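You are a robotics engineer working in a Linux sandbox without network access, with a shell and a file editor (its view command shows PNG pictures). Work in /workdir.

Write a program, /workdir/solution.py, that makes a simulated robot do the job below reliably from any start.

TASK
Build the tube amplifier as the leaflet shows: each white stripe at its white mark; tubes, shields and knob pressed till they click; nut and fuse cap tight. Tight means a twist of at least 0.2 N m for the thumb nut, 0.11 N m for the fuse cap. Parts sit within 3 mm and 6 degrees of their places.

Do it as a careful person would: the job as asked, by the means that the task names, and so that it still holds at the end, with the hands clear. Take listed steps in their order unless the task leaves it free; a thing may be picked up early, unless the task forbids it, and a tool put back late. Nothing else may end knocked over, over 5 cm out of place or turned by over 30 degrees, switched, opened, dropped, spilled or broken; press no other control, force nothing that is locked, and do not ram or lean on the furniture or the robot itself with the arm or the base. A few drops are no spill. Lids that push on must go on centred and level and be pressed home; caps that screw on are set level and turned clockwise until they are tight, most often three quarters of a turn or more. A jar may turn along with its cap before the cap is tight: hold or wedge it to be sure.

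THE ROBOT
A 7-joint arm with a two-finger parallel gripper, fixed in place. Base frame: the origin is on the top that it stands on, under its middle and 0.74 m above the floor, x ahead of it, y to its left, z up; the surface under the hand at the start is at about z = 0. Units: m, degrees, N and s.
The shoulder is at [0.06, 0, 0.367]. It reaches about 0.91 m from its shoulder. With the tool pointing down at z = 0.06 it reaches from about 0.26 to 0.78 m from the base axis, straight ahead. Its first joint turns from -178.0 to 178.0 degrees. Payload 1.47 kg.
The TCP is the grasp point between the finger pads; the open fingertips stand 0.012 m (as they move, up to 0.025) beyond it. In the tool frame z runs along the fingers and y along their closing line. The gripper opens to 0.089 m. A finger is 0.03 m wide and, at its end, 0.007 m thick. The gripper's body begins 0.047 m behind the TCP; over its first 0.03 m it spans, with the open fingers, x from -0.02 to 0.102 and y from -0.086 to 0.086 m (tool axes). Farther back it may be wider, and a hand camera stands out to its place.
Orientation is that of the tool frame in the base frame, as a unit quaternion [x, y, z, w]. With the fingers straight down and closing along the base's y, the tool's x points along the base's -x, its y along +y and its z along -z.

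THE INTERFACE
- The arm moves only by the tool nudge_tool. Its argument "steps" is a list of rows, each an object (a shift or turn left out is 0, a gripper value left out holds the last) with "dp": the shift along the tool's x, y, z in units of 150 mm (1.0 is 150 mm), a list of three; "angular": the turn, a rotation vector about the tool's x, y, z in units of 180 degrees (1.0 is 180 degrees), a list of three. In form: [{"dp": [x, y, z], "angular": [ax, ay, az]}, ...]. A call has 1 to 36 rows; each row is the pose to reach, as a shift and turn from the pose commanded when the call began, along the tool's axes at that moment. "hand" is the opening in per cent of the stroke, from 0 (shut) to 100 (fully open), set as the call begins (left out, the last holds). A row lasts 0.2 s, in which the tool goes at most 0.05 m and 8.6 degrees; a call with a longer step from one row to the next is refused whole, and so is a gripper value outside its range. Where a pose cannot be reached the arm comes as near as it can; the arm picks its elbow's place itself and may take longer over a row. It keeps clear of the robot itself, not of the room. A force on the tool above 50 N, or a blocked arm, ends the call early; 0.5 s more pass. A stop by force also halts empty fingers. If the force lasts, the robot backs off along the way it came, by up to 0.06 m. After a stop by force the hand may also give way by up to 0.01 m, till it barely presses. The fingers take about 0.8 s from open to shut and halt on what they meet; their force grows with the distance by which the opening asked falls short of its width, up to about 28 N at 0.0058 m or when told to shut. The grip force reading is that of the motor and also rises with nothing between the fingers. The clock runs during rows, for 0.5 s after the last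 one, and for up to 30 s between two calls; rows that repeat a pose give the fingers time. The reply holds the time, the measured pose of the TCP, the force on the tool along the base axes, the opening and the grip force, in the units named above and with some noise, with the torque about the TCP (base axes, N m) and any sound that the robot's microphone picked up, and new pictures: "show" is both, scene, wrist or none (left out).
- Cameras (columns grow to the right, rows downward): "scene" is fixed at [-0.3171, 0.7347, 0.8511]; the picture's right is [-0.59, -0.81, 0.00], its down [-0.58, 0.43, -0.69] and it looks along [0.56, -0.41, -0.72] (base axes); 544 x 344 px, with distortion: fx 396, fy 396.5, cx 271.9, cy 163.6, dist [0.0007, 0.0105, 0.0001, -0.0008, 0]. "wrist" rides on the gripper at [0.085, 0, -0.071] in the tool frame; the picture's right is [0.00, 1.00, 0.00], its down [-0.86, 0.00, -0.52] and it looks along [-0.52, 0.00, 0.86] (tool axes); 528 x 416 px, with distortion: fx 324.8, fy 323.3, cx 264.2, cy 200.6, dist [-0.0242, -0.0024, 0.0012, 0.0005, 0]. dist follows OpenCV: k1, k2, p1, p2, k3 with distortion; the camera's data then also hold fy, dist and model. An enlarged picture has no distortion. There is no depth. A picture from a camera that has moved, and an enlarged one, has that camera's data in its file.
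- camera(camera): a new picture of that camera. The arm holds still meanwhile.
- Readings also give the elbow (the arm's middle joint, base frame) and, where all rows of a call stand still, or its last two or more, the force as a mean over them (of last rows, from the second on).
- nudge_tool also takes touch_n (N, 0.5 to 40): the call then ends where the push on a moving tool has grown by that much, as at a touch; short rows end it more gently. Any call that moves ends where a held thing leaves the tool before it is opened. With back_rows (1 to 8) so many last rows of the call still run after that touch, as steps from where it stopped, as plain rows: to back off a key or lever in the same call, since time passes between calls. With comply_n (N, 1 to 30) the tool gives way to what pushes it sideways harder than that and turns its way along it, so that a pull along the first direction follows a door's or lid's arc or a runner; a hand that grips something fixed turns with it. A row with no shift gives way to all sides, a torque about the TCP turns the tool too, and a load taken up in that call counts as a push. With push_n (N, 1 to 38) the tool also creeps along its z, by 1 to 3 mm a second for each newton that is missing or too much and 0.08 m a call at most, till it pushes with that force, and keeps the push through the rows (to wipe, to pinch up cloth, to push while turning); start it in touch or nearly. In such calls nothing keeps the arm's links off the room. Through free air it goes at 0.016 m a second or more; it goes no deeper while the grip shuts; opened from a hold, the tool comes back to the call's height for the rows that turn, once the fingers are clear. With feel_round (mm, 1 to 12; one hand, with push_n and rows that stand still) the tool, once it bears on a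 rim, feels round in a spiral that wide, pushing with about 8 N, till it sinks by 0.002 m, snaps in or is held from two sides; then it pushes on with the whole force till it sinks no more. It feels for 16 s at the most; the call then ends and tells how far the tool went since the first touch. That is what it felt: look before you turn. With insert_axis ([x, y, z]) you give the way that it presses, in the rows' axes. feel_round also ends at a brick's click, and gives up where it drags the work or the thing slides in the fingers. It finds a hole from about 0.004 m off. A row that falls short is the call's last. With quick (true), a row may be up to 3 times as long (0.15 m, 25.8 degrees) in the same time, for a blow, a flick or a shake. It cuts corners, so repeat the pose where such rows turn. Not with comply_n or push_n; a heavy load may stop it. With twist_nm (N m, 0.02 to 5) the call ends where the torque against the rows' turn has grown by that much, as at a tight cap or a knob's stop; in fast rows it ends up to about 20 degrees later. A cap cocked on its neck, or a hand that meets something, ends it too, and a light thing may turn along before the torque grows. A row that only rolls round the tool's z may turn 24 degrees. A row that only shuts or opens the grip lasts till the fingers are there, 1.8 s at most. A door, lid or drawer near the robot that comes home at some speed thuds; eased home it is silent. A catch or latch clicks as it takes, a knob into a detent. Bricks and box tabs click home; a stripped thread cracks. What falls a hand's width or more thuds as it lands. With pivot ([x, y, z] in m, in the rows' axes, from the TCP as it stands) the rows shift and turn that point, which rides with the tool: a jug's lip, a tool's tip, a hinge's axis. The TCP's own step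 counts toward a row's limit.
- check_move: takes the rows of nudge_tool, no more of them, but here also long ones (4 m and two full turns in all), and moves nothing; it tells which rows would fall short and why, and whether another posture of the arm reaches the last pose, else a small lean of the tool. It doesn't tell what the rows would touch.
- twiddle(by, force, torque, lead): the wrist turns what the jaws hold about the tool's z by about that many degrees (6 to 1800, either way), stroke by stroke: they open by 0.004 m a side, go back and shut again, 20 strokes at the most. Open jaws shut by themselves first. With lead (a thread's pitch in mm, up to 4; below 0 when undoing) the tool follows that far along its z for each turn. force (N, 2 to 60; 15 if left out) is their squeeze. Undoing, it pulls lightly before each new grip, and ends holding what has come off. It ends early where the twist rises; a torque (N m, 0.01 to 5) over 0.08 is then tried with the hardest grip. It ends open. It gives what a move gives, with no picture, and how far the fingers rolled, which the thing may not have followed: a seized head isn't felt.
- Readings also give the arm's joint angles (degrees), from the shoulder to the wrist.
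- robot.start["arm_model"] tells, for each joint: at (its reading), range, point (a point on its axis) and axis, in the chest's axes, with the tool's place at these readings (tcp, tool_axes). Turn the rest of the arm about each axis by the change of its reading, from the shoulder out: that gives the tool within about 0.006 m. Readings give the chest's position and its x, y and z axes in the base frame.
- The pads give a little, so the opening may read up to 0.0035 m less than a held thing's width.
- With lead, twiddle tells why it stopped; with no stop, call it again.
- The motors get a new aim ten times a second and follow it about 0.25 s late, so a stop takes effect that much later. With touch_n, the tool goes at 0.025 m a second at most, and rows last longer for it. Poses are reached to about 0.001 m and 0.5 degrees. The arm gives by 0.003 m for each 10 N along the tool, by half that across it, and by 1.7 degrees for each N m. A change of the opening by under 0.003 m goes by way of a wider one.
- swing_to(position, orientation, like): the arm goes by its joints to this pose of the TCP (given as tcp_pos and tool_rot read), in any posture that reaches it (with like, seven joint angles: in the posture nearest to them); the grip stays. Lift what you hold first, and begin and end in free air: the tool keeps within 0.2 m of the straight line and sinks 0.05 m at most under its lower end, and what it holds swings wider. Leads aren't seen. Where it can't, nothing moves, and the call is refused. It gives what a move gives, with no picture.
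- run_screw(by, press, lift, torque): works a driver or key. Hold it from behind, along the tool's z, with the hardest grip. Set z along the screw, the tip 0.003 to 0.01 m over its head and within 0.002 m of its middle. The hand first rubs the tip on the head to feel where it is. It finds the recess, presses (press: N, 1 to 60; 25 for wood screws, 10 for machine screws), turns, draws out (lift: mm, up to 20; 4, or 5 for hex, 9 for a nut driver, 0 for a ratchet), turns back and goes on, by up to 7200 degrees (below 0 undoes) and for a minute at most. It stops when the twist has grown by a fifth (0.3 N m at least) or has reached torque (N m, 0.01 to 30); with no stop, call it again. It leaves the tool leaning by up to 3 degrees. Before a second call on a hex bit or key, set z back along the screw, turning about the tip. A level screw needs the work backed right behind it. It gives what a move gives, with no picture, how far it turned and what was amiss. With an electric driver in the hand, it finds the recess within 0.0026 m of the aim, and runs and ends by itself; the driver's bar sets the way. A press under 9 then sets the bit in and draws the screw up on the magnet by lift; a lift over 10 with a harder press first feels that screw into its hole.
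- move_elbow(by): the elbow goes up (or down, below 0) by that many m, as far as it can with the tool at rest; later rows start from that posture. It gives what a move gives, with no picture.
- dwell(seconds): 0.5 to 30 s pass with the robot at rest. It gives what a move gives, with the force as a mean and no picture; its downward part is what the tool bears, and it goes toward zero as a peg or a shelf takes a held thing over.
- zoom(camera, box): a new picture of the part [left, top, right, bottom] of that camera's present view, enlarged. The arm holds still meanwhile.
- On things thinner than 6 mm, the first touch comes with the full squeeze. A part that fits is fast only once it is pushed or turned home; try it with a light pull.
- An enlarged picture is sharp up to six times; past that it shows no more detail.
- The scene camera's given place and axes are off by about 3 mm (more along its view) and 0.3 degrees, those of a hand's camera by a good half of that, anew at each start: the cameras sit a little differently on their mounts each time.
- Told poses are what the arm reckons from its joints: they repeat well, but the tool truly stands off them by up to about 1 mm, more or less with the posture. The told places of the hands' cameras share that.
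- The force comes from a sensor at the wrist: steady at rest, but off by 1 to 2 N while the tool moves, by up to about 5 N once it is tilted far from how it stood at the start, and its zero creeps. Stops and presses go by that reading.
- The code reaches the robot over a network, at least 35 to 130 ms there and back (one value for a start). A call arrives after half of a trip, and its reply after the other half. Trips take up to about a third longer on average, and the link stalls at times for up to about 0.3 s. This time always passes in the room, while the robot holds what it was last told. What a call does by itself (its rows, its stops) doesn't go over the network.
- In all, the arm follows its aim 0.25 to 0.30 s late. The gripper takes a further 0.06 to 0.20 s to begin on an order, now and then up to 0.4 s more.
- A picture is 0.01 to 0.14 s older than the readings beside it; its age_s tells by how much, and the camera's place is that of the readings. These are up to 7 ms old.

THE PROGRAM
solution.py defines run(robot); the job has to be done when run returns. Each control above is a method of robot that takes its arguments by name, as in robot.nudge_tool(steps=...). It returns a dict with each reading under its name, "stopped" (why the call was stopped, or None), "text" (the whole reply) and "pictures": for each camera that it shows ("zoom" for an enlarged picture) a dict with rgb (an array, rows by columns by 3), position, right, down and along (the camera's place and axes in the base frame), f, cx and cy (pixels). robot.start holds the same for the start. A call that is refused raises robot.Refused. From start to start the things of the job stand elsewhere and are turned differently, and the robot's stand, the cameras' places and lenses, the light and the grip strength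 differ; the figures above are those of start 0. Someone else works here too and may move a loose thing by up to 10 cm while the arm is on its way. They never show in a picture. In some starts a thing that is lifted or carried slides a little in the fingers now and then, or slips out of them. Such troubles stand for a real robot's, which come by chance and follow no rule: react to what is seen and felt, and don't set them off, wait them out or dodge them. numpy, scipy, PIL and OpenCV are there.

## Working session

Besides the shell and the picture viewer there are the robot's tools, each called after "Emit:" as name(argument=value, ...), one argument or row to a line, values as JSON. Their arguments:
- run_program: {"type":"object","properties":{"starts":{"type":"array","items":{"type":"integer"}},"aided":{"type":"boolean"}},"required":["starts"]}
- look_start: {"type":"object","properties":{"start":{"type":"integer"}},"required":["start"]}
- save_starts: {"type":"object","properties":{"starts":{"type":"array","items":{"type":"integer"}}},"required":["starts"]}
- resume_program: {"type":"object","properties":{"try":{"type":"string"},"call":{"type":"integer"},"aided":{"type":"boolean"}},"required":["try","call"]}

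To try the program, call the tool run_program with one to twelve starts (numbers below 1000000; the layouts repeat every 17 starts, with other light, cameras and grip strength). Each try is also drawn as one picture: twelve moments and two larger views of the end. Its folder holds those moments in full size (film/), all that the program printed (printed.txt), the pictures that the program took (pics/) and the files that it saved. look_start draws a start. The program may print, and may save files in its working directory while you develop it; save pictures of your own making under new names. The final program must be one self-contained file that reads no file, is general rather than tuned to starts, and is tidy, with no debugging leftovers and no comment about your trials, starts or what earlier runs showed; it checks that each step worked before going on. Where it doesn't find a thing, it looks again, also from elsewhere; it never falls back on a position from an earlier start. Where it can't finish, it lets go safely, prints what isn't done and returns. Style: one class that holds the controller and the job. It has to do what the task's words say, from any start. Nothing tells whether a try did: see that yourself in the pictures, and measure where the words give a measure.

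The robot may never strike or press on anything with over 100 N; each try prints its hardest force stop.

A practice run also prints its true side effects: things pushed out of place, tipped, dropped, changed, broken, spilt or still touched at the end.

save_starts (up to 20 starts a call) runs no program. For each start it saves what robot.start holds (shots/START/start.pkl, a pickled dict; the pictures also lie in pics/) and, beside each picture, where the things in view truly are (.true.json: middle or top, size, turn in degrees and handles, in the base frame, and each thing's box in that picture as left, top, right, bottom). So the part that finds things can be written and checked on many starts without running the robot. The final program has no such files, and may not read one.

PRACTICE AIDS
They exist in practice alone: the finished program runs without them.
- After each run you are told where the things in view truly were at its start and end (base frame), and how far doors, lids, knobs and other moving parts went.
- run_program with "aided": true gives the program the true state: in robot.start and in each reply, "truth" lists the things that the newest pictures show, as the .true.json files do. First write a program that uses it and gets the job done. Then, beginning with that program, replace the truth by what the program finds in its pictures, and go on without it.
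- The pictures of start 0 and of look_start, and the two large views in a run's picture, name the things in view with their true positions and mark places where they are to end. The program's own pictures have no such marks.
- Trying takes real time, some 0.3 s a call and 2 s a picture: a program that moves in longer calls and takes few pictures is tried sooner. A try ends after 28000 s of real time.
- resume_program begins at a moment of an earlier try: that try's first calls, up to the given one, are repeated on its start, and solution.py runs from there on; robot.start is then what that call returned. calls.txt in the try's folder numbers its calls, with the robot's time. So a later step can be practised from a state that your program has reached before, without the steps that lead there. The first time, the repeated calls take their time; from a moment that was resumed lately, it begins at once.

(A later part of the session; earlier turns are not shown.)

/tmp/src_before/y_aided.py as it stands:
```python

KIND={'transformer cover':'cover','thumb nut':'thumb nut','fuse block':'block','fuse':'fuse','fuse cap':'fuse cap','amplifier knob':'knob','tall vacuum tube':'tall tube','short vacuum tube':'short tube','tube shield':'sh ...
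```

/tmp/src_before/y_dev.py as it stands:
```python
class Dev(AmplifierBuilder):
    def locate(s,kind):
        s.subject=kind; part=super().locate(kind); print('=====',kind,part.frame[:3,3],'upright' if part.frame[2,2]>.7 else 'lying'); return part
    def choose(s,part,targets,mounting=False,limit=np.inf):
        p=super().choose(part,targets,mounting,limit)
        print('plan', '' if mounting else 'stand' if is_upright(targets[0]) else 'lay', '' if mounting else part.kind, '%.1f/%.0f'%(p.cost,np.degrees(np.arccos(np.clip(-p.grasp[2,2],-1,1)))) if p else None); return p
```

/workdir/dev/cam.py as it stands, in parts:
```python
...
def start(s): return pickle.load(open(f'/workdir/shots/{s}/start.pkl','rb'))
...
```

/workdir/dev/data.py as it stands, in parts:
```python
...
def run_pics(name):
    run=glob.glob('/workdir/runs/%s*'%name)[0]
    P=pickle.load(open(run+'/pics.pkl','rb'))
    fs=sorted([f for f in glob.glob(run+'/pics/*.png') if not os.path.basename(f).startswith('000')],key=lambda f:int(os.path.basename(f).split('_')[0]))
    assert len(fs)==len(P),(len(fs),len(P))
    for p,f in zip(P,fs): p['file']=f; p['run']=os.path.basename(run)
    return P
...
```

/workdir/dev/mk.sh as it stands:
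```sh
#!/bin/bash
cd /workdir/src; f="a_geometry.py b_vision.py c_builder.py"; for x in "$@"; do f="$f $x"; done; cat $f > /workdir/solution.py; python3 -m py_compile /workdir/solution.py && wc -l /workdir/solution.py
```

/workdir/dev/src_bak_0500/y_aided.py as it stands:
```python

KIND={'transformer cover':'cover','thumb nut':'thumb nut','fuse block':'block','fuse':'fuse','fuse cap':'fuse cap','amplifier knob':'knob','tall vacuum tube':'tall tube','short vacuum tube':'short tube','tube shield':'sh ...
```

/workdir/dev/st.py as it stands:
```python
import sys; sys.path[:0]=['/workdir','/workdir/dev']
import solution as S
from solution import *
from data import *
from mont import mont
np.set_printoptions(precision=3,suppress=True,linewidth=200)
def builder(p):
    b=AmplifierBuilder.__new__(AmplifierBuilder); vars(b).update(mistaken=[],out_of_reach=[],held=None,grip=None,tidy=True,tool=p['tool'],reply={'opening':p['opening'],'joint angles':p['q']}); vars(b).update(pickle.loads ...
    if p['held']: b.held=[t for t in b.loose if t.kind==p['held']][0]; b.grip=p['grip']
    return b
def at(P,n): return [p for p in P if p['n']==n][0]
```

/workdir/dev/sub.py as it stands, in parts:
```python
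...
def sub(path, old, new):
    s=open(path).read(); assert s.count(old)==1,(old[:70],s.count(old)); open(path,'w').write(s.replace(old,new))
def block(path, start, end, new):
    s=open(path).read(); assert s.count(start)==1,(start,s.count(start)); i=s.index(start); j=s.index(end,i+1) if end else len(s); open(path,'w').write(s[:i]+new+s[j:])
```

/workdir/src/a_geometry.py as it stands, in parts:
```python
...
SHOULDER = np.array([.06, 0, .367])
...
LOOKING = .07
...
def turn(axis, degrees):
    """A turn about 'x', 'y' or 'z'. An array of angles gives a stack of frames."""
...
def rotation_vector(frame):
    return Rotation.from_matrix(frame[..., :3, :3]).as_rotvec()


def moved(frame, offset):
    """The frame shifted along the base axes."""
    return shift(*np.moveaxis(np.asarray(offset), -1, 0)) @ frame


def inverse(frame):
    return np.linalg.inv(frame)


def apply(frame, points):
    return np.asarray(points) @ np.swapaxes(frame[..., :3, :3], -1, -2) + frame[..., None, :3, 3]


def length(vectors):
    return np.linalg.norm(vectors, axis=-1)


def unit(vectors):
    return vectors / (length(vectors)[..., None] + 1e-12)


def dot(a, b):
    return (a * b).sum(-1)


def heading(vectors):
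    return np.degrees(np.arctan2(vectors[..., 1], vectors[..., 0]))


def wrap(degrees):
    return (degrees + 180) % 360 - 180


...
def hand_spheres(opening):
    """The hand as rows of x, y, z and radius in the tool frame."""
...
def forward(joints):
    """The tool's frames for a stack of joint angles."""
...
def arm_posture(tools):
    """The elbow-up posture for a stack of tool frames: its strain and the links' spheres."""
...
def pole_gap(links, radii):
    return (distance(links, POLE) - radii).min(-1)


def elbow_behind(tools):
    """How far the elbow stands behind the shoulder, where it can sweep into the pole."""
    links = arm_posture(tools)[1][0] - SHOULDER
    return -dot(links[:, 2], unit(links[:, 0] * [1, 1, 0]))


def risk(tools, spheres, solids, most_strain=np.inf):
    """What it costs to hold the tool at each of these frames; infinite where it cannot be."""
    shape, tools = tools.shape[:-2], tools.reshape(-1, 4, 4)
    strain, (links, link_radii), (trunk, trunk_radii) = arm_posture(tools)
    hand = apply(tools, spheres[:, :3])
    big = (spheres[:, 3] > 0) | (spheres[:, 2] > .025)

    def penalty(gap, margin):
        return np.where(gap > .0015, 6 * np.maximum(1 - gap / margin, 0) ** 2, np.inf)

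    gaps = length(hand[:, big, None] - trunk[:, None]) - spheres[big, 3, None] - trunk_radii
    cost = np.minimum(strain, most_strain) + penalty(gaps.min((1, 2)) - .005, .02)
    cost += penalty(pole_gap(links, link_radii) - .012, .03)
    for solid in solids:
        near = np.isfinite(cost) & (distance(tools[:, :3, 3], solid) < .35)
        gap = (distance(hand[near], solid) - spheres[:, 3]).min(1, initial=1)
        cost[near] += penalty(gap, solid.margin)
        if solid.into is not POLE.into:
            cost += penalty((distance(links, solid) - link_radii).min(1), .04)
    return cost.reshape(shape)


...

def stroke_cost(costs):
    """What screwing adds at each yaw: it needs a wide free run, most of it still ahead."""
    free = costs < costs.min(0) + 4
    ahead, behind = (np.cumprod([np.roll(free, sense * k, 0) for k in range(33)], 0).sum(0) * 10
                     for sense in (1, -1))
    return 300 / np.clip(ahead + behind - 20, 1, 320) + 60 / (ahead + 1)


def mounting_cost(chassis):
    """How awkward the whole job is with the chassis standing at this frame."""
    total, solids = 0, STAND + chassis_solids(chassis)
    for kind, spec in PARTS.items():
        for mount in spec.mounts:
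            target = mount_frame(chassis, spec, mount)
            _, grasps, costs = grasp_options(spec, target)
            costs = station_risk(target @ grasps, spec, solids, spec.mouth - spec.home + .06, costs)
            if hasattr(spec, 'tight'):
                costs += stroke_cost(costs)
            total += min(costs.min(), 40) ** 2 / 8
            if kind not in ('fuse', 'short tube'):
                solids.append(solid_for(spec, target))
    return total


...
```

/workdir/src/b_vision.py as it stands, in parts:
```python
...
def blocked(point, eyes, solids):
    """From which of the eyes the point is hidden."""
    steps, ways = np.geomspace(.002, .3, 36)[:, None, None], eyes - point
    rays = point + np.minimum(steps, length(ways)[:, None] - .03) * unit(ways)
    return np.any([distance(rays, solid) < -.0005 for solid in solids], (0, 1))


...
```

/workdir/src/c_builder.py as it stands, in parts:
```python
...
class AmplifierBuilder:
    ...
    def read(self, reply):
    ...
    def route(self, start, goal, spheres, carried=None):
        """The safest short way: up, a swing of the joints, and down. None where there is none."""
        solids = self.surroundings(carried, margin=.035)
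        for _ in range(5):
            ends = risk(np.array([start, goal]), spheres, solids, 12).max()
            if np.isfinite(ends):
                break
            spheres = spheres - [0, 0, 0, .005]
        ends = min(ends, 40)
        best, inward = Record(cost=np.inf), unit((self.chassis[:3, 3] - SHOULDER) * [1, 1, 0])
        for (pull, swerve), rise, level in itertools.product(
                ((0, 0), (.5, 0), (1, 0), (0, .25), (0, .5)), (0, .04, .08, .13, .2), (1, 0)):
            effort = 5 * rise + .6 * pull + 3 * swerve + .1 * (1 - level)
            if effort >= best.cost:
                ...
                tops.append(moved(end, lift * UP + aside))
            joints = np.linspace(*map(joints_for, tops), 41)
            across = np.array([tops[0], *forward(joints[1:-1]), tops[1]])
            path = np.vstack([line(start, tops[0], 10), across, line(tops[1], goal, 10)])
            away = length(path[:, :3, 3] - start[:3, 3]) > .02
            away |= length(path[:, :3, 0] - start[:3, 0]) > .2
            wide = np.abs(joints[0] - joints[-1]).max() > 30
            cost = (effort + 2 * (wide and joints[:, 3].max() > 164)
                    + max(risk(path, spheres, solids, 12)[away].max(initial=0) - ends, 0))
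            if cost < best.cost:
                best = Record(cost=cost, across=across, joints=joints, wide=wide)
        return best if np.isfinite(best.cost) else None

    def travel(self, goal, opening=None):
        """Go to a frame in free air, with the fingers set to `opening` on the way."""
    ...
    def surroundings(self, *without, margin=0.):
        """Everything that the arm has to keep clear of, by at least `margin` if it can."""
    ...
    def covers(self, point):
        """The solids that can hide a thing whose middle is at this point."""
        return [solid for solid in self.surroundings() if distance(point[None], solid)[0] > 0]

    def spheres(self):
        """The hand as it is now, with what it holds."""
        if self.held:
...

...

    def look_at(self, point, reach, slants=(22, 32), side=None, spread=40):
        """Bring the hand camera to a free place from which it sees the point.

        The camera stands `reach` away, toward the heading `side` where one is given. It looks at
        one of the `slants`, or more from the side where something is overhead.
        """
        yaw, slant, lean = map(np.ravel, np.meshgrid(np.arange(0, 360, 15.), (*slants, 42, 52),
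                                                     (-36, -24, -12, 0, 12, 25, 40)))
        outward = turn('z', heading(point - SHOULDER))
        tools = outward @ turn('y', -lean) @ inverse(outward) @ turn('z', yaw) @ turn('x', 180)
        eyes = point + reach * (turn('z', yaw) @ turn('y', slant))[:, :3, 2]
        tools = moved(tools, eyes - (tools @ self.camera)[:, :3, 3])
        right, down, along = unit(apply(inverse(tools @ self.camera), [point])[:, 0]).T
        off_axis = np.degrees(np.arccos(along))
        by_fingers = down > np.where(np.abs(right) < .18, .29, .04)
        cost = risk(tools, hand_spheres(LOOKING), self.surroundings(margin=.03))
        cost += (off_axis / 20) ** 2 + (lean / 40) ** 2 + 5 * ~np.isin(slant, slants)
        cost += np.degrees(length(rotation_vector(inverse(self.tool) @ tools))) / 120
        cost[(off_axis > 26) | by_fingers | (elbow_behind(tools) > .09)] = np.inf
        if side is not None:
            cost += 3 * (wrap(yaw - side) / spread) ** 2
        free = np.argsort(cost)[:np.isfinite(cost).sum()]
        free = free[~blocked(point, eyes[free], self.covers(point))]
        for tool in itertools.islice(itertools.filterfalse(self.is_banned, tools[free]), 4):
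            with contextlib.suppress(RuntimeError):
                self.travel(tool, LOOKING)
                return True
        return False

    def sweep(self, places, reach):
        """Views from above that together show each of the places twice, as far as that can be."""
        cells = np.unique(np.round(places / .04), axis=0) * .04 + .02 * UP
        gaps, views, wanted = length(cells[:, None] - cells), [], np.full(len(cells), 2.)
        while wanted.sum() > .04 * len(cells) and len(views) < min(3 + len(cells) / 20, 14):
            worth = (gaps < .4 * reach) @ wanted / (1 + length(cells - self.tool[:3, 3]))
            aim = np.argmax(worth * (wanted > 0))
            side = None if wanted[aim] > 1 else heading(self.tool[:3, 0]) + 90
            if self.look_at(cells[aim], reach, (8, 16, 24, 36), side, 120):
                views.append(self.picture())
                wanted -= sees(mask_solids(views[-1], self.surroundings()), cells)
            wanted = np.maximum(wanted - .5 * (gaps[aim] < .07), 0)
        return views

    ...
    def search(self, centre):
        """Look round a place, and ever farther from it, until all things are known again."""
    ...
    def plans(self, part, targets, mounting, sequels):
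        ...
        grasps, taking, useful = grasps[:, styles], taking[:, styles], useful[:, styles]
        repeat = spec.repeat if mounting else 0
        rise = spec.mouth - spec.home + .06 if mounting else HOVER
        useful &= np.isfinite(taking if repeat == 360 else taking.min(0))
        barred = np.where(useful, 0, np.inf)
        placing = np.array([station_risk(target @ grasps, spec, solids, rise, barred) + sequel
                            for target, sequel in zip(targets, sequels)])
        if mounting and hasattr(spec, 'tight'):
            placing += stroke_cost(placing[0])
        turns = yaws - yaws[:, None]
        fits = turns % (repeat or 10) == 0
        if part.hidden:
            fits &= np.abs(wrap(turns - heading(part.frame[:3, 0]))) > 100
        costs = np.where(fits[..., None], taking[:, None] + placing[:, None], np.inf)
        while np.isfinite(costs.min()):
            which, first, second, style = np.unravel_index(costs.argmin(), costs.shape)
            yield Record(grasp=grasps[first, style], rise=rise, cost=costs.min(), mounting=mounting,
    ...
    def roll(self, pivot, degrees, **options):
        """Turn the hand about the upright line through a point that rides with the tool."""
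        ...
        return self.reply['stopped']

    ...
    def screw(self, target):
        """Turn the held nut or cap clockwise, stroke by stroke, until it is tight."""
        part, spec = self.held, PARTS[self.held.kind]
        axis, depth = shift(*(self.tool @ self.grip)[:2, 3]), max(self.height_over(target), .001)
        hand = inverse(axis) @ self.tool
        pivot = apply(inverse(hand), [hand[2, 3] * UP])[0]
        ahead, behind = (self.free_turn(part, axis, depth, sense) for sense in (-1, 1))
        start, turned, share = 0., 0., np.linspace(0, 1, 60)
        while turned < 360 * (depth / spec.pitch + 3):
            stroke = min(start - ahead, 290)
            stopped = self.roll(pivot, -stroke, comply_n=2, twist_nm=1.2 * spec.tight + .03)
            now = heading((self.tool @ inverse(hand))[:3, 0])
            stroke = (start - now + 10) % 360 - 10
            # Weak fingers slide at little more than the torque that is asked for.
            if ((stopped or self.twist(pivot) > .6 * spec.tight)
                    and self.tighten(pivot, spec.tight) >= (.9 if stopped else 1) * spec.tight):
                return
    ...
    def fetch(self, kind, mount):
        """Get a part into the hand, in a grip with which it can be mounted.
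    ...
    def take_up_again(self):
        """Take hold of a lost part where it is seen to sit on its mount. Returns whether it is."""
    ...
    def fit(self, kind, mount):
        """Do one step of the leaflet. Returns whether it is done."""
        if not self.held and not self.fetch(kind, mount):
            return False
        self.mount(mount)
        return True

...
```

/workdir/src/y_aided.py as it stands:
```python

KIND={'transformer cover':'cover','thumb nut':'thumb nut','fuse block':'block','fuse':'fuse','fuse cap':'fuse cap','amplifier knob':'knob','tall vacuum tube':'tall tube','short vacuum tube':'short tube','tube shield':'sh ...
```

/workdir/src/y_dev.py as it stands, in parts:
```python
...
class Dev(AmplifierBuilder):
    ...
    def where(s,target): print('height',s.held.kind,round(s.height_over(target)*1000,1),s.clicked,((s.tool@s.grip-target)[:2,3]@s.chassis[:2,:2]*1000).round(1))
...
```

```bash
cd /workdir; dev/mk.sh y_aided.py; cat > dev/t1.py <<'E'
import sys; sys.path[:0]=['/workdir/dev']
from st import *
P=run_pics('037_start175'); p=[x for x in P if x['n']<285][-1]
b=builder(p); b.held=None; b.loose=[t for t in b.loose if t.kind!='thumb nut']
rnd=np.random.default_rng(0)
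q0=np.array([-14,-44,-26,171,-37,40,-130.])
for i in range(8):
    T=forward((q0+rnd.uniform(-.5,.5,7))[None])[0]; T[:3,3]=(.2874,-.1761,.230)
    b.tool=T; b.reply={'opening':.0393,'joint angles':q0}
    sp=np.vstack([b.spheres(),hand_spheres(LOOKING)])
    st,(l,lr),(tr,trr)=arm_posture(T[None])
    h=apply(T,sp[:,:3]); big=sp[:,3]>0
    g=(length(h[big][:,None]-tr[0])-sp[big,3,None]-trr).min()
    res=[]
    def trav(goal,op):
        w=b.route(b.tool,goal,sp); res.append(None if w is None else round(w.cost,1))
        if w is None: raise RuntimeError
    b.travel=trav
    spot=apply(b.chassis,[(-.05,0,.063)])[0]
    ok=[b.look_at(spot,.21,(25,),heading(spot-SHOULDER)+s) for s in (-110,0,110)]
    print(st,'pole',pole_gap(l,lr),'trunk %.4f'%g,ok,res)
E
python3 dev/t1.py
```

```text
2134 /workdir/solution.py
[2.091] pole [-0.022] trunk 0.1136 [False, False, False] [None, None, None, None, None, None, None, None, None, None, None, None]
[2.031] pole [-0.019] trunk 0.1126 [False, False, False] [None, None, None, None, None, None, None, None, None, None, None, None]
[2.31] pole [-0.023] trunk 0.1121 [False, False, False] [None, None, None, None, None, None, None, None, None, None, None, None]
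[1.825] pole [-0.019] trunk 0.1144 [False, False, False] [None, None, None, None, None, None, None, None, None, None, None, None]
[2.065] pole [-0.021] trunk 0.1131 [False, False, False] [None, None, None, None, None, None, None, None, None, None, None, None]
[2.011] pole [-0.02] trunk 0.1131 [False, False, False] [None, None, None, None, None, None, None, None, None, None, None, None]
[2.063] pole [-0.02] trunk 0.1128 [False, False, False] [None, None, None, None, None, None, None, None, None, None, None, None]
[2.049] pole [-0.02] trunk 0.1127 [False, False, False] [None, None, None, None, None, None, None, None, None, None, None, None]
```

```bash
cd /workdir; grep -n "leant" runs/037_start186/log.txt | cut -c1-300 | head; n=$(grep -n "leant" runs/037_start186/log.txt | head -1 | cut -d: -f1); sed -n "$((n-14)),$((n+8))p" runs/037_start186/log.txt | cut -c1-200
```

```text
774:696 set_aside/take/travel 7 {'hand': 48.31} t1127 p 173.8 -134.4 88.2 F 0.5 0.5 0.4 Mz 0.0 o69.6 q 13 -33 -88 172 -60 41 -29 ['the forearm leant on something, up to 35 N', 'stopped in row 1: the arm was blocked; the commanded pose is']
775:697 take/travel/swing 0  t1128 p 175.0 -143.6 97.2 F 0.2 1.3 0.4 Mz 0.01 o69.6 q 14 -30 -81 171 -56 43 -39 ['the forearm leant on something, up to 29 N', 'stopped: the arm was blocked; the commanded pose is now the ']
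777:698 recover/rise 3  t1129 p 173.9 -143.3 154.4 F 0.3 1.1 0.5 Mz 0.02 o69.6 q -1 -48 -61 171 -48 63 -42 ['the forearm leant on something, up to 4 N']
925:829 set_aside/take/travel 7 {'hand': 48.31} t1355 p 177.1 -125.9 87.6 F 0.7 -1.7 0.6 Mz 0.0 o42.8 q 15 -39 -90 172 -65 46 -24 ['the forearm leant on something, up to 48 N', 'hardest press of base, trunk or arm so far: 42 N', 'stopped in row 1: the arm was blocked; the commanded pose is']
926:830 take/travel/swing 0  t1356 p 177.5 -129.3 89.7 F -0.1 0.6 0.2 Mz -0.01 o42.4 q 15 -39 -89 172 -65 47 -26 ['the forearm leant on something, up to 29 N', 'hardest press of base, trunk or arm so far: 42 N', 'stopped: the arm was blocked; the commanded pose is now the ']
693 locate/inspect/measure zoom
measure knob [0.6595 0.7918] like 0.96 moved [  0.6   2.6 -15.5] axis [0. 0. 1.]
measure stripe 91.5 1.20
===== knob [ 0.1409 -0.1641  0.    ] upright
plan   None
plan stand knob None
plan   None
plan stand knob None
plan   None
plan stand knob None
plan   None
694 choose/has_posture/ask check ["would fall short: row 1 (row 1: the arm would meet the robot's body; short by 0.063 m and 161.0 degrees; another posture of the arm reaches the last pose)"]
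695 choose/has_posture/ask check ['would fall short: row 1 (row 1: joint 4 at its end (1 is at the shoulder); short by 0.63 m and 154.0 degrees; another posture of the arm reaches the last pose)']
plan stand knob 20.0/45
696 set_aside/take/travel 7 {'hand': 48.31} t1127 p 173.8 -134.4 88.2 F 0.5 0.5 0.4 Mz 0.0 o69.6 q 13 -33 -88 172 -60 41 -29 ['the forearm leant on something, up to 35 N', 'stopped in row 1: the arm w
697 take/travel/swing 0  t1128 p 175.0 -143.6 97.2 F 0.2 1.3 0.4 Mz 0.01 o69.6 q 14 -30 -81 171 -56 43 -39 ['the forearm leant on something, up to 29 N', 'stopped: the arm was blocked; the commanded p
knob: the arm met something
698 recover/rise 3  t1129 p 173.9 -143.3 154.4 F 0.3 1.1 0.5 Mz 0.02 o69.6 q -1 -48 -61 171 -48 63 -42 ['the forearm leant on something, up to 4 N']
699 chassis_views/look_at/travel 1 {'hand': 78.65} t1131 p 173.9 -143.4 154.7 F 0.4 0.5 0.2 Mz 0.01 o69.6 q -1 -48 -61 171 -47 63 -42 
700 look_at/travel/swing 0  t1133 p 337.6 36.3 174.7 F 0.4 0.6 0.3 Mz -0.02 o69.6 q 8 -16 0 161 -2 41 18 
701 look_at/travel/swing 0  t1136 p 217.1 343.4 179.9 F 0.2 0.6 -0.1 Mz -0.02 o69.6 q 58 -2 7 147 1 36 110 
702 recover/chassis_views zoom
703 recover/chassis_views camera
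```

```bash
cd /workdir; sed -n "752,762p" runs/037_start186/log.txt | cut -c1-200; cat runs/*/log.txt | grep -E "look_at/travel" | awk '{for(i=1;i<=NF;i++) if($i=="q") print $(i+4)}' | sort -n | uniq -c | tail -12;  cat runs/03*/log.txt | grep -E " q " | awk '{for(i=1;i<=NF;i++) if($i=="q") {v=$(i+3); if(v<0)v=-v; if (v>45) print $2}}' | sort | uniq -c | sort -n | tail
```

```text
686 locate/search/sweep camera
stock 14 0.58 knob 0.97 [ 142. -158.   15.] missing []
687 measure/look_at/travel 1 {'hand': 78.65} t1115 p 121.7 268.8 252.4 F 0.2 0.5 0.2 Mz -0.01 o69.6 q 73 -24 1 151 4 64 -33 
688 look_at/travel/swing 0  t1118 p 174.4 -135.4 88.4 F 0.5 0.4 0.4 Mz 0.0 o69.6 q -51 -9 0 177 6 24 -71 
689 locate/inspect/measure zoom
690 measure/look_at/travel 1 {'hand': 78.65} t1119 p 174.1 -135.2 89.7 F 0.5 0.7 0.5 Mz 0.01 o69.6 q -50 -10 -1 177 6 24 -72 
691 locate/inspect/measure zoom
692 measure/look_at/travel 1 {'hand': 78.65} t1120 p 174.4 -135.6 88.4 F 0.3 0.7 0.6 Mz 0.01 o69.6 q -51 -9 0 177 5 24 -71 
693 locate/inspect/measure zoom
measure knob [0.6595 0.7918] like 0.96 moved [  0.6   2.6 -15.5] axis [0. 0. 1.]
measure stripe 91.5 1.20
    103 167
     65 168
     52 169
     65 170
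     44 171
     28 172
     11 173
     16 174
      4 175
      6 176
     12 177
      6 181
      2 take/travel/swing
      2 take_up_again/take_seated/grasp
      3 measure/look_at/travel
      3 seat_error/look_at/travel
      3 set_aside/take/travel
     13 mount/screw/roll
     15 survey/rise
     18 tighten/tighten/roll
     34 mount/screw
     43 mount/screw/fingers
```

```bash
cd /workdir; cp -r src dev/src_bak_0555; cat > dev/e1.py <<'E'
import sys; sys.path[:0]=['/workdir/dev']
from sub import *
# pole tolerance
sub(A,'''def elbow_behind(tools):
    """How far the elbow stands behind the shoulder, where it can sweep into the pole."""
    links = arm_posture(tools)[1][0] - SHOULDER
    return -dot(links[:, 2], unit(links[:, 0] * [1, 1, 0]))


def risk(tools, spheres, solids, most_strain=np.inf):''','''def is_cramped(tools):
    """Whether the arm is folded nearly shut, or its elbow stands far behind the shoulder."""
    wrist, _, elbow = np.moveaxis(arm_posture(tools)[1][0][:, :3] - SHOULDER, 1, 0)
    return (length(wrist) < .175) | (dot(elbow, unit(wrist * [1, 1, 0])) < -.09)


def risk(tools, spheres, solids, most_strain=np.inf, pole_room=.012):''')
sub(A,"penalty(pole_gap(links, link_radii) - .012, .03)","penalty(pole_gap(links, link_radii) - pole_room, .03)")
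sub(C,'''        for _ in range(5):
            ends = risk(np.array([start, goal]), spheres, solids, 12).max()
''','''        limits = 12, min(.012, pole_gap(*arm_posture(start[None])[1])[0] - .004)
        for _ in range(5):
            ends = risk(np.array([start, goal]), spheres, solids, *limits).max()
''')
sub(C,'''                    + max(risk(path, spheres, solids, 12)[away].max(initial=0) - ends, 0))''',
'''                    + max(risk(path, spheres, solids, *limits)[away].max(initial=0) - ends, 0))''')
block(C,'    def look_at(self','    def sweep(self','''    def viewpoints(self, point, reach, slants, side, spread):
        """Free tool frames from which the hand camera sees the point, the best first."""
        yaw, slant, lean = map(np.ravel, np.meshgrid(np.arange(0, 360, 15.), (*slants, 42, 52),
                                                     (-36, -24, -12, 0, 12, 25, 40)))
        outward = turn('z', heading(point - SHOULDER))
        tools = outward @ turn('y', -lean) @ inverse(outward) @ turn('z', yaw) @ turn('x', 180)
        eyes = point + reach * (turn('z', yaw) @ turn('y', slant))[:, :3, 2]
        tools = moved(tools, eyes - (tools @ self.camera)[:, :3, 3])
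        right, down, along = unit(apply(inverse(tools @ self.camera), [point])[:, 0]).T
        off_axis = np.degrees(np.arccos(along))
        by_fingers = down > np.where(np.abs(right) < .18, .29, .04)
        cost = risk(tools, hand_spheres(LOOKING), self.surroundings(margin=.03))
        cost += (off_axis / 20) ** 2 + (lean / 40) ** 2 + 5 * ~np.isin(slant, slants)
        cost += np.degrees(length(rotation_vector(inverse(self.tool) @ tools))) / 120
        cost[(off_axis > 26) | by_fingers | is_cramped(tools)] = np.inf
        if side is not None:
            cost += 3 * (wrap(yaw - side) / spread) ** 2
        free = np.argsort(cost)[:np.isfinite(cost).sum()]
        free = free[~blocked(point, eyes[free], self.covers(point))]
        return itertools.filterfalse(self.is_banned, tools[free])

    def look_at(self, point, reach, slants=(22, 32), side=None, spread=40):
        """Bring the hand camera to a place from which it sees the point. Returns whether it could.

        The camera stands `reach` away, toward the heading `side` where one is given, and looks at
        one of the `slants`. Where there is no room, it stands farther off or more to the side.
        """
        for away in reach * np.array([1, 1.3, 1.7]):
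            for tool in itertools.islice(self.viewpoints(point, away, slants, side, spread), 3):
                with contextlib.suppress(RuntimeError):
                    self.travel(tool, LOOKING)
                    return True
        return False

''')
sub(C,"while turned < 360 * (depth / spec.pitch + 3):","while turned < 360 * ((spec.mouth - spec.home) / spec.pitch + 2):")
sub(C,"        if not self.held and not self.fetch(kind, mount):\n","        if not (self.held or self.fetch(kind, mount) or self.take_up_again()):\n")
E
python3 dev/e1.py; cat dev/sub.py; dev/mk.sh y_aided.py; python3 dev/t1.py;  dev/mk.sh y_aided.py y_dev.py; bash dev/mall.sh | cut -c1-330
```

```text
A,B,C='/workdir/src/a_geometry.py','/workdir/src/b_vision.py','/workdir/src/c_builder.py'
def sub(path, old, new):
    s=open(path).read(); assert s.count(old)==1,(old[:70],s.count(old)); open(path,'w').write(s.replace(old,new))
def block(path, start, end, new):
    s=open(path).read(); assert s.count(start)==1,(start,s.count(start)); i=s.index(start); j=s.index(end,i+1) if end else len(s); open(path,'w').write(s[:i]+new+s[j:])
2140 /workdir/solution.py
[2.091] pole [-0.022] trunk 0.1136 [True, True, True] [np.float64(0.5), np.float64(0.5), np.float64(0.5)]
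[2.031] pole [-0.019] trunk 0.1126 [True, True, True] [np.float64(0.5), np.float64(0.5), np.float64(0.5)]
[2.31] pole [-0.023] trunk 0.1121 [True, True, True] [np.float64(0.5), np.float64(0.5), np.float64(0.5)]
[1.825] pole [-0.019] trunk 0.1144 [True, True, True] [np.float64(0.5), np.float64(0.5), np.float64(0.5)]
[2.065] pole [-0.021] trunk 0.1131 [True, True, True] [np.float64(0.5), np.float64(0.5), np.float64(0.5)]
[2.011] pole [-0.02] trunk 0.1131 [True, True, True] [np.float64(0.5), np.float64(0.5), np.float64(0.5)]
[2.063] pole [-0.02] trunk 0.1128 [True, True, True] [np.float64(0.5), np.float64(0.5), np.float64(0.5)]
[2.049] pole [-0.02] trunk 0.1127 [True, True, True] [np.float64(0.5), np.float64(0.5), np.float64(0.5)]
2176 /workdir/solution.py
0 16s cpu, 430 robot | cover 1.8/16 | nut 8.8/16 | fuse 2.3/16 | cap 5.8/16 | knob 8.4/25 | tall 0.1/0 | tall stand tall 1.0/55 | tall 0.0/0 | short 0.9/8 | short 0.0/0 | shield 1.4/8 | shield 2.1/16 All done. 
1 17s cpu, 431 robot | cover 0.6/8 | nut 6.2/8 | fuse 2.5/25 | cap 4.2/16 | knob 4.4/16 | tall stand tall 0.6/45 | tall 0.0/0 | tall stand tall 0.6/45 | tall 0.0/0 | short 0.5/8 | short 0.0/0 | shield 1.0/8 | shield 1.0/8 All done. 
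2 18s cpu, 480 robot | cover 0.3/8 | nut 5.1/0 | fuse 1.9/16 | cap 5.8/16 | knob 2.0/16 | tall stand tall 2.0/65 | tall 0.3/8 az-31 | tall stand tall 1.1/65 | tall 0.3/8 | short 2.9/25 | short 3.7/25 | shield 4.1/25 | shield 2.5/16 All done. 
3 16s cpu, 449 robot | cover 0.3/8 | nut 5.5/0 | fuse 2.5/25 | cap 6.7/16 | knob 2.8/16 | tall 0.3/8 | tall stand tall 1.0/55 | tall 0.0/0 | short 2.1/16 | short 0.6/8 | shield 3.4/16 | shield 1.2/8 All done. 
4 15s cpu, 422 robot | cover 0.3/8 | nut 5.7/8 | fuse 2.5/16 | cap 6.4/16 | knob 3.0/16 | tall 0.3/8 | tall 0.0/0 | short 2.1/16 | short 0.6/8 | shield 2.4/16 | shield 1.2/8 All done. 
5 21s cpu, 474 robot | cover 0.0/0 | nut 7.9/16 | fuse 3.1/25 | cap 3.2/16 | knob 1.4/8 | tall stand tall None lay tall None stand shield 0.1/0 | tall stand tall 4.6/90 | tall 0.0/0 | tall stand tall 2.6/90 | tall 0.0/0 | short 0.4/8 | short 0.2/0 | shield 1.1/8 | shield 0.6/0 All done. 
6 17s cpu, 449 robot | cover 0.3/8 | nut 5.1/8 | fuse 2.5/25 | cap 4.3/16 | knob 2.6/16 | tall 0.0/0 | tall stand tall 2.2/65 | tall 0.0/0 | short 1.2/16 | short 0.3/8 | shield 1.4/8 | shield 0.6/0 All done. 
7 16s cpu, 444 robot | cover 0.3/8 | nut 4.9/8 | fuse 2.2/16 | cap 6.0/16 | knob 5.6/25 | tall 0.3/8 | tall stand tall 2.3/90 | tall 0.0/0 | short 2.3/16 | short 1.2/8 | shield 2.6/16 | shield 1.8/8 All done. 
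8 17s cpu, 476 robot | cover 1.1/16 | nut 6.9/16 | fuse 2.8/25 | cap 7.4/25 | knob 9.4/25 | tall stand tall 1.1/65 | tall 0.3/8 | tall stand tall 1.4/55 | tall 0.0/0 | short 2.3/16 | short stand short 0.9/45 | short 0.4/8 | shield 2.5/16 | shield 1.0/8 All done. 
9 24s cpu, 537 robot stand nut 0.0/0 | cover 0.3/8 | nut 5.0/0 | fuse 2.3/16 | cap 6.3/16 | knob None stand knob 0.8/8 | knob 2.3/16 | tall 0.3/8 | tall stand tall None lay tall 1.8/105 | tall stand tall 0.6/45 | tall 0.3/0 | short 2.5/25 | short 1.3/16 | shield 4.1/25 | shield 2.3/16 All done. 
10 17s cpu, 449 robot | cover 0.2/0 | nut 4.7/0 | fuse 1.6/16 | cap 4.6/16 | knob 2.1/8 | tall 0.3/8 | tall stand tall 3.8/90 | tall 0.1/0 | short 1.6/16 | short stand short 2.5/45 | short 1.2/16 | shield 2.8/16 | shield 4.1/25 All done. 
11 18s cpu, 443 robot | cover 1.2/8 | nut 6.3/8 | fuse 1.8/16 | cap 5.3/16 | knob None stand knob 0.3/8 | knob 9.8/25 | tall 0.0/0 | tall stand tall 1.5/65 | tall 0.0/0 | short 0.7/8 | short 0.0/0 | shield 1.1/8 | shield 0.3/0 All done. 
12 18s cpu, 455 robot | cover 0.3/8 | nut 5.5/8 | fuse 1.0/16 | cap 3.5/16 | knob 2.0/16 | tall stand tall 2.5/65 | tall 0.0/0 | tall stand tall 1.6/45 | tall 0.0/0 | short 0.3/8 | short 0.0/0 | shield 0.9/8 | shield 0.9/8 All done. 
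13 19s cpu, 539 robot stand cap 0.0/0 | cover 0.3/8 | nut 4.9/0 | fuse 1.8/16 | cap 5.1/16 | knob 2.2/16 | tall stand tall 2.3/78 | tall 0.2/0 | tall stand tall 8.5/45 | tall 0.0/0 | short 1.9/16 | short stand short 1.6/78 | short 0.8/8 | shield 2.3/16 | shield 1.4/8 All done. 
14 18s cpu, 421 robot | cover 0.0/0 | nut 5.9/8 | fuse None stand fuse None None stand fuse None None stand fuse None 19.9/45 | cap 3.3/16 | knob 1.9/16 | tall 0.0/0 | tall stand tall 2.5/65 | tall 0.0/0 | short 0.3/8 | short 0.0/0 | shield 1.0/8 | shield 0.4/0 All done. 
15 20s cpu, 470 robot | cover 0.0/0 | nut 4.5/0 | fuse 0.3/8 | cap 1.5/8 | knob 0.2/0 | tall stand tall 1.7/65 | tall 0.5/0 | tall stand tall None lay tall 2.7/90 | tall stand tall 0.7/45 | tall 0.3/8 | short 1.0/16 az38 | short 2.6/16 | shield 4.8/25 | shield 2.9/16 All done. 
16 28s cpu, 491 robot | cover 0.6/8 | nut 4.7/0 | fuse 2.8/25 | cap 6.9/16 | knob None stand knob 2.4/16 | knob 4.2/8 | tall stand tall None lay tall None stand shield 0.2/0 | tall stand tall 1.1/55 | tall 0.0/0 | tall stand tall 1.6/78 | tall 0.0/0 | short 0.0/0 | short 0.0/0 | shield 0.5/0 | shield 0.3/0 All done. 
```

```bash
cd /workdir; cat > dev/t2.py <<'E'
import glob,re,numpy as np
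rows=[]
for f in sorted(glob.glob('/workdir/runs/03*/log.txt')+glob.glob('/workdir/runs/02[6-9]*/log.txt')):
    st=int(re.search(r'start(\d+)',f).group(1)); kind=None; cur=[]
    L=open(f).read().split('\n')
    for i,l in enumerate(L):
        if l.startswith('====='): kind=' '.join(l.split('[')[0].split()[1:])
        if 'screw' in l and ' q ' in l:
            q=[int(x) for x in l.split(' q ')[1].split()[:7]]; F=[float(x) for x in l.split(' F ')[1].split()[:2]]
            cur.append((q[5],abs(q[4]),q[3],np.hypot(*F)))
        elif cur and l.startswith('check_chassis'):
            c=np.array(cur); rows.append((st%17,st,kind,c[:,0].min(),c[:,1].max(),c[:,2].max(),c[:,3].max().round(1),len(cur),l[14:])); cur=[]
for r in sorted(rows,key=lambda r:r[3])[:22]: print(*r)
print(len(rows))
print()
for r in sorted(rows,key=lambda r:-r[6])[:10]: print(*r)
E
python3 dev/t2.py
```

```text
15 151 fuse cap -1.0 60.0 179.0 14.4 27 0.55 [-1.9 -7.1] -2.85
15 151 fuse cap 0.0 44.0 176.0 3.6 27 0.64 [-0.  -0.2] 0.24
15 185 fuse cap 0.0 62.0 177.0 6.7 27 0.55 [-2.6 -3.3] -1.65
15 151 fuse cap 4.0 19.0 176.0 0.9 3 0.87 [ 0.7 -0.1] 0.03
5 141 thumb nut 8.0 64.0 170.0 5.6 46 0.61 [-0.5 -0.3] -0.12
5 175 thumb nut 8.0 66.0 173.0 16.8 40 0.00 [-102.9 -101.6] -24.68
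16 152 thumb nut 14.0 32.0 172.0 3.7 35 0.51 [-0.4 -0.3] -0.12
12 148 thumb nut 16.0 30.0 170.0 3.7 35 0.67 [ 0.3 -0. ] 0.01
14 150 thumb nut 16.0 35.0 170.0 3.4 39 0.54 [-0.6  0.2] -0.23
12 165 thumb nut 16.0 30.0 170.0 2.8 35 0.61 [-0.  -0.6] 0.11
14 167 thumb nut 16.0 33.0 170.0 2.6 35 0.63 [-0.2  0.6] 0.07
16 169 fuse cap 16.0 33.0 167.0 3.4 27 0.60 [0.1 0.2] -0.01
16 186 fuse cap 16.0 34.0 167.0 3.3 35 0.50 [-0.1  0.3] -0.12
14 201 thumb nut 16.0 30.0 169.0 3.0 35 0.75 [0.2 0.1] -0.13
16 152 fuse cap 17.0 30.0 167.0 2.7 39 0.60 [-0.3  0. ] 0.35
14 184 thumb nut 17.0 31.0 169.0 3.4 35 0.63 [ 0.5 -1.3] -0.53
6 142 thumb nut 18.0 41.0 174.0 2.3 31 0.72 [ 0.5 -0.2] 0.05
12 165 fuse cap 18.0 51.0 175.0 3.2 23 0.56 [-0.5 -0.4] -0.01
14 201 fuse cap 18.0 53.0 175.0 3.9 23 0.59 [-0.6  0.3] -0.01
12 148 fuse cap 19.0 53.0 175.0 4.2 23 0.57 [ 0.8 -0.4] -0.05
14 150 fuse cap 19.0 51.0 175.0 3.2 27 0.53 [ 0.4 -0.2] -0.01
14 184 fuse cap 19.0 51.0 175.0 4.0 27 0.53 [-0.3 -0.1] 0.01
77

5 175 thumb nut 8.0 66.0 173.0 16.8 40 0.00 [-102.9 -101.6] -24.68
15 151 fuse cap -1.0 60.0 179.0 14.4 27 0.55 [-1.9 -7.1] -2.85
8 178 fuse cap 36.0 32.0 176.0 7.5 43 0.39 [0.3 0.3] -0.05
15 185 fuse cap 0.0 62.0 177.0 6.7 27 0.55 [-2.6 -3.3] -1.65
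8 144 fuse cap 36.0 32.0 176.0 6.2 47 0.36 [ 0.1 -0.2] -0.04
3 139 fuse cap 35.0 44.0 176.0 6.1 47 0.48 [-0.1 -0.3] 0.25
13 149 fuse cap 25.0 30.0 177.0 6.0 35 0.58 [-0.2  0.3] -0.02
0 136 thumb nut 31.0 37.0 173.0 5.7 51 0.58 [1.2 0.5] -0.07
5 141 thumb nut 8.0 64.0 170.0 5.6 46 0.61 [-0.5 -0.3] -0.12
4 174 fuse cap 65.0 92.0 181.0 5.2 39 0.43 [-0.7 -0.3] 0.33
```

```bash
cd /workdir; cat > dev/e2.py <<'E'
import sys; sys.path[:0]=['/workdir/dev']
from sub import *
block(A,'def stroke_cost(','def mounting_cost(','''def stroke_cost(tools, costs):
    """What screwing adds at each yaw and style.

    It needs a wide free run, most of it still ahead. A leaning hand also swings the wrist
    about, the faster the nearer that comes to straight.
    """
    free = costs < costs.min(0) + 4
    ahead, behind = (np.cumprod([np.roll(free, sense * k, 0) for k in range(33)], 0).sum(0) * 10
                     for sense in (1, -1))
    links = arm_posture(tools.reshape(-1, 4, 4))[1][0].reshape(*free.shape, -1, 3)
    axes, forearms = tools[..., :3, 2], unit(links[..., -2, :] - links[..., -1, :])
    swing = length(axes[..., :2]) / (length(np.cross(forearms, axes)) + .01)
    return (300 / np.clip(ahead + behind - 20, 1, 320) + 60 / (ahead + 1)
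            + np.minimum((free * swing).max(0) ** 4, 12))


''')
sub(A,"costs += stroke_cost(costs)","costs += stroke_cost(target @ grasps, costs)")
sub(C,"placing += stroke_cost(placing[0])","placing += stroke_cost(tools[:, styles], placing[0])")
E
python3 dev/e2.py;  dev/mk.sh y_aided.py y_dev.py; bash dev/mall.sh | cut -c1-150
```

```text
2184 /workdir/solution.py
0 16s cpu, 430 robot | cover 1.8/16 | nut 8.9/16 | fuse 2.3/16 | cap 5.9/16 | knob 8.4/25 | tall 0.1/0 | tall stand tall 1.0/55 | tall 0.0/0 | short 0
1 18s cpu, 431 robot | cover 0.6/8 | nut 6.2/8 | fuse 2.5/25 | cap 4.3/16 | knob 4.4/16 | tall stand tall 0.6/45 | tall 0.0/0 | tall stand tall 0.6/45
2 20s cpu, 480 robot | cover 0.3/8 | nut 5.1/0 | fuse 1.9/16 | cap 5.9/16 | knob 2.0/16 | tall stand tall 2.0/65 | tall 0.3/8 az-31 | tall stand tall 
3 19s cpu, 449 robot | cover 0.3/8 | nut 5.5/0 | fuse 2.5/25 | cap 6.8/16 | knob 2.8/16 | tall 0.3/8 | tall stand tall 1.0/55 | tall 0.0/0 | short 2.1
4 17s cpu, 422 robot | cover 0.3/8 | nut 5.7/8 | fuse 2.5/16 | cap 6.5/16 | knob 3.0/16 | tall 0.3/8 | tall 0.0/0 | short 2.1/16 | short 0.6/8 | shiel
5 21s cpu, 473 robot | cover 0.0/0 | nut 11.8/25 | fuse 3.1/25 | cap 3.5/16 | knob 1.4/8 | tall stand tall None lay tall None stand shield 0.1/0 | tal
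6 15s cpu, 449 robot | cover 0.3/8 | nut 5.2/8 | fuse 2.5/25 | cap 4.4/16 | knob 2.6/16 | tall 0.0/0 | tall stand tall 2.2/65 | tall 0.0/0 | short 1.2
7 15s cpu, 444 robot | cover 0.3/8 | nut 5.0/8 | fuse 2.2/16 | cap 6.1/16 | knob 5.6/25 | tall 0.3/8 | tall stand tall 2.3/90 | tall 0.0/0 | short 2.3
8 18s cpu, 476 robot | cover 1.1/16 | nut 7.0/16 | fuse 2.8/25 | cap 7.7/25 | knob 9.4/25 | tall stand tall 1.1/65 | tall 0.3/8 | tall stand tall 1.4/
9 24s cpu, 537 robot stand nut 0.0/0 | cover 0.3/8 | nut 5.0/0 | fuse 2.3/16 | cap 6.4/16 | knob None stand knob 0.8/8 | knob 2.3/16 | tall 0.3/8 | ta
10 18s cpu, 449 robot | cover 0.2/0 | nut 4.7/0 | fuse 1.6/16 | cap 4.7/16 | knob 2.1/8 | tall 0.3/8 | tall stand tall 3.8/90 | tall 0.1/0 | short 1.6
11 20s cpu, 443 robot | cover 1.2/8 | nut 6.3/8 | fuse 1.8/16 | cap 5.4/16 | knob None stand knob 0.3/8 | knob 9.8/25 | tall 0.0/0 | tall stand tall 1
12 21s cpu, 455 robot | cover 0.3/8 | nut 5.6/8 | fuse 1.0/16 | cap 3.7/16 | knob 2.0/16 | tall stand tall 2.5/65 | tall 0.0/0 | tall stand tall 1.6/4
13 21s cpu, 539 robot stand cap 0.0/0 | cover 0.3/8 | nut 4.9/0 | fuse 1.8/16 | cap 5.2/16 | knob 2.2/16 | tall stand tall 2.3/78 | tall 0.2/0 | tall 
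14 18s cpu, 421 robot | cover 0.0/0 | nut 6.1/8 | fuse None stand fuse None None stand fuse None None stand fuse None 19.9/45 | cap 3.6/16 | knob 1.9/
15 18s cpu, 471 robot | cover 0.0/0 | nut 4.5/0 | fuse 0.3/8 | cap 2.0/0 | knob 0.2/0 | tall stand tall 1.7/65 | tall 0.5/0 | tall stand tall None lay
16 31s cpu, 499 robot | cover 0.6/8 | nut 4.7/0 | fuse 2.8/25 | cap 7.9/25 | knob None stand knob 2.4/16 | knob 4.2/8 | tall stand tall None lay tall 
```

```bash
cd /workdir; python3 - <<'E'
import sys; sys.path[:0]=['/workdir/dev']
from sub import *
sub(A,"np.minimum((free * swing).max(0) ** 4, 12))","np.minimum(swing.max(0) ** 4, 12))")
E
dev/mk.sh y_aided.py y_dev.py; bash dev/mall.sh | cut -c1-150
```

```text
2184 /workdir/solution.py
0 21s cpu, 447 robot | cover 3.1/8 | nut 9.1/8 | fuse 1.8/16 | cap 6.9/16 | knob 7.9/25 | tall 0.0/0 | tall stand tall 1.0/55 | tall 0.0/0 | short 0.7
1 22s cpu, 431 robot | cover 0.6/8 | nut 6.3/8 | fuse 2.5/25 | cap 6.3/16 | knob 4.4/16 | tall stand tall 0.6/45 | tall 0.0/0 | tall stand tall 0.6/45
2 23s cpu, 480 robot | cover 0.3/8 | nut 5.1/0 | fuse 1.9/16 | cap 8.3/16 | knob 2.0/16 | tall stand tall 2.0/65 | tall 0.3/8 az-31 | tall stand tall 
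3 23s cpu, 463 robot stand nut 0.0/0 | cover 0.3/8 | nut 4.9/0 | fuse 1.7/16 | cap 7.5/16 | knob 2.1/16 | tall 0.1/0 | tall stand tall 1.0/55 | tall 0
4 20s cpu, 422 robot | cover 0.3/8 | nut 5.8/8 | fuse 2.5/16 | cap 9.8/16 | knob 3.0/16 | tall 0.3/8 | tall 0.0/0 | short 2.1/16 | short 0.6/8 | shiel
5 26s cpu, 473 robot | cover 0.0/0 | nut 14.5/25 | fuse 3.1/25 | cap 5.3/16 | knob 1.4/8 | tall stand tall None lay tall None stand shield 0.1/0 | tal
6 20s cpu, 449 robot | cover 0.3/8 | nut 5.2/8 | fuse 2.5/25 | cap 6.5/16 | knob 2.6/16 | tall 0.0/0 | tall stand tall 2.2/65 | tall 0.0/0 | short 1.2
7 18s cpu, 444 robot | cover 0.3/8 | nut 5.0/8 | fuse 2.2/16 | cap 8.9/16 | knob 5.6/25 | tall 0.3/8 | tall stand tall 2.3/90 | tall 0.0/0 | short 2.3
8 23s cpu, 529 robot stand cap 0.0/0 | cover 0.3/8 | nut 5.3/8 | fuse 1.8/16 | cap 7.6/16 | knob 2.5/16 | tall stand tall 1.1/65 | tall 0.1/0 | tall s
9 30s cpu, 554 robot stand nut 0.0/0 stand cap 0.4/8 | cover 0.2/0 | nut 4.6/0 | fuse 1.5/16 | cap 6.8/16 | knob 12.1/45 | tall 0.3/8 | tall stand tal
10 24s cpu, 449 robot | cover 0.2/0 | nut 4.7/0 | fuse 1.6/16 | cap 6.8/16 | knob 2.1/8 | tall 0.3/8 | tall stand tall 3.8/90 | tall 0.1/0 | short 1.6
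11 22s cpu, 443 robot | cover 1.2/8 | nut 6.4/8 | fuse 1.8/16 | cap 7.7/16 | knob None stand knob 0.3/8 | knob 9.8/25 | tall 0.0/0 | tall stand tall 1
12 24s cpu, 455 robot | cover 0.3/8 | nut 5.6/8 | fuse 1.0/16 | cap 5.5/16 | knob 2.0/16 | tall stand tall 2.5/65 | tall 0.0/0 | tall stand tall 1.6/4
13 26s cpu, 539 robot stand cap 0.0/0 | cover 0.3/8 | nut 4.9/0 | fuse 1.8/16 | cap 7.4/16 | knob 2.2/16 | tall stand tall 2.3/78 | tall 0.2/0 | tall 
14 21s cpu, 421 robot | cover 0.0/0 | nut 6.1/8 | fuse None stand fuse None None stand fuse None None stand fuse None 19.9/45 | cap 5.4/16 | knob 1.9/
15 23s cpu, 471 robot | cover 0.0/0 | nut 4.5/0 | fuse 0.3/8 | cap 2.0/0 | knob 0.2/0 | tall stand tall 1.7/65 | tall 0.5/0 | tall stand tall None lay
16 35s cpu, 492 robot | cover 0.6/8 | nut 4.7/0 | fuse 2.8/25 | cap 9.0/0 | knob None stand knob 2.4/16 | knob 4.2/8 | tall stand tall None lay tall N
```

```bash
cd /workdir; python3 - <<'E'
import sys; sys.path[:0]=['/workdir/dev']
from sub import *
sub(A,"np.minimum(swing.max(0) ** 4, 12))","np.minimum((np.isfinite(costs) * swing).max(0) ** 4, 12))")
E
dev/mk.sh y_aided.py y_dev.py; W=130 bash dev/mall.sh
```

```text
2184 /workdir/solution.py
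0 20s cpu, 430 robot | cover 1.8/16 | nut 8.9/16 | fuse 2.3/16 | cap 5.9/16 | knob 8.4/25 | tall 0.1/0 
1 20s cpu, 431 robot | cover 0.6/8 | nut 6.2/8 | fuse 2.5/25 | cap 4.3/16 | knob 4.4/16 | tall stand tall
2 24s cpu, 480 robot | cover 0.3/8 | nut 5.1/0 | fuse 1.9/16 | cap 5.9/16 | knob 2.0/16 | tall stand tall
3 22s cpu, 449 robot | cover 0.3/8 | nut 5.5/0 | fuse 2.5/25 | cap 6.8/16 | knob 2.8/16 | tall 0.3/8 | 
4 18s cpu, 422 robot | cover 0.3/8 | nut 5.7/8 | fuse 2.5/16 | cap 6.5/16 | knob 3.0/16 | tall 0.3/8 | 
5 21s cpu, 473 robot | cover 0.0/0 | nut 11.8/25 | fuse 3.1/25 | cap 3.6/16 | knob 1.4/8 | tall stand tal
6 15s cpu, 449 robot | cover 0.3/8 | nut 5.2/8 | fuse 2.5/25 | cap 4.4/16 | knob 2.6/16 | tall 0.0/0 | 
7 16s cpu, 444 robot | cover 0.3/8 | nut 5.0/8 | fuse 2.2/16 | cap 6.1/16 | knob 5.6/25 | tall 0.3/8 | 
8 18s cpu, 476 robot | cover 1.1/16 | nut 7.0/16 | fuse 2.8/25 | cap 7.7/25 | knob 9.4/25 | tall stand ta
9 29s cpu, 537 robot stand nut 0.0/0 | cover 0.3/8 | nut 5.0/0 | fuse 2.3/16 | cap 6.4/16 | knob None plan
10 23s cpu, 449 robot | cover 0.2/0 | nut 4.7/0 | fuse 1.6/16 | cap 4.7/16 | knob 2.1/8 | tall 0.3/8 | t
11 24s cpu, 443 robot | cover 1.2/8 | nut 6.3/8 | fuse 1.8/16 | cap 5.4/16 | knob None stand knob 0.3/8 | k
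12 22s cpu, 455 robot | cover 0.3/8 | nut 5.6/8 | fuse 1.0/16 | cap 3.7/16 | knob 2.0/16 | tall stand tall
13 21s cpu, 539 robot stand cap 0.0/0 | cover 0.3/8 | nut 4.9/0 | fuse 1.8/16 | cap 5.2/16 | knob 2.2/16 | 
14 18s cpu, 421 robot | cover 0.0/0 | nut 6.1/8 | fuse None stand fuse None None stand fuse None None pl
15 19s cpu, 471 robot | cover 0.0/0 | nut 4.5/0 | fuse 0.3/8 | cap 2.0/0 | knob 0.2/0 | tall stand tall 1.
16 34s cpu, 491 robot | cover 0.6/8 | nut 4.7/0 | fuse 2.8/25 | cap 8.4/16 | knob None stand knob 2.4/16 | 
```

```bash
cd /workdir; dev/mk.sh y_aided.py y_dev.py z_log.py; awk 'length>100' src/[abc]_*.py
```

```text
2227 /workdir/solution.py
```

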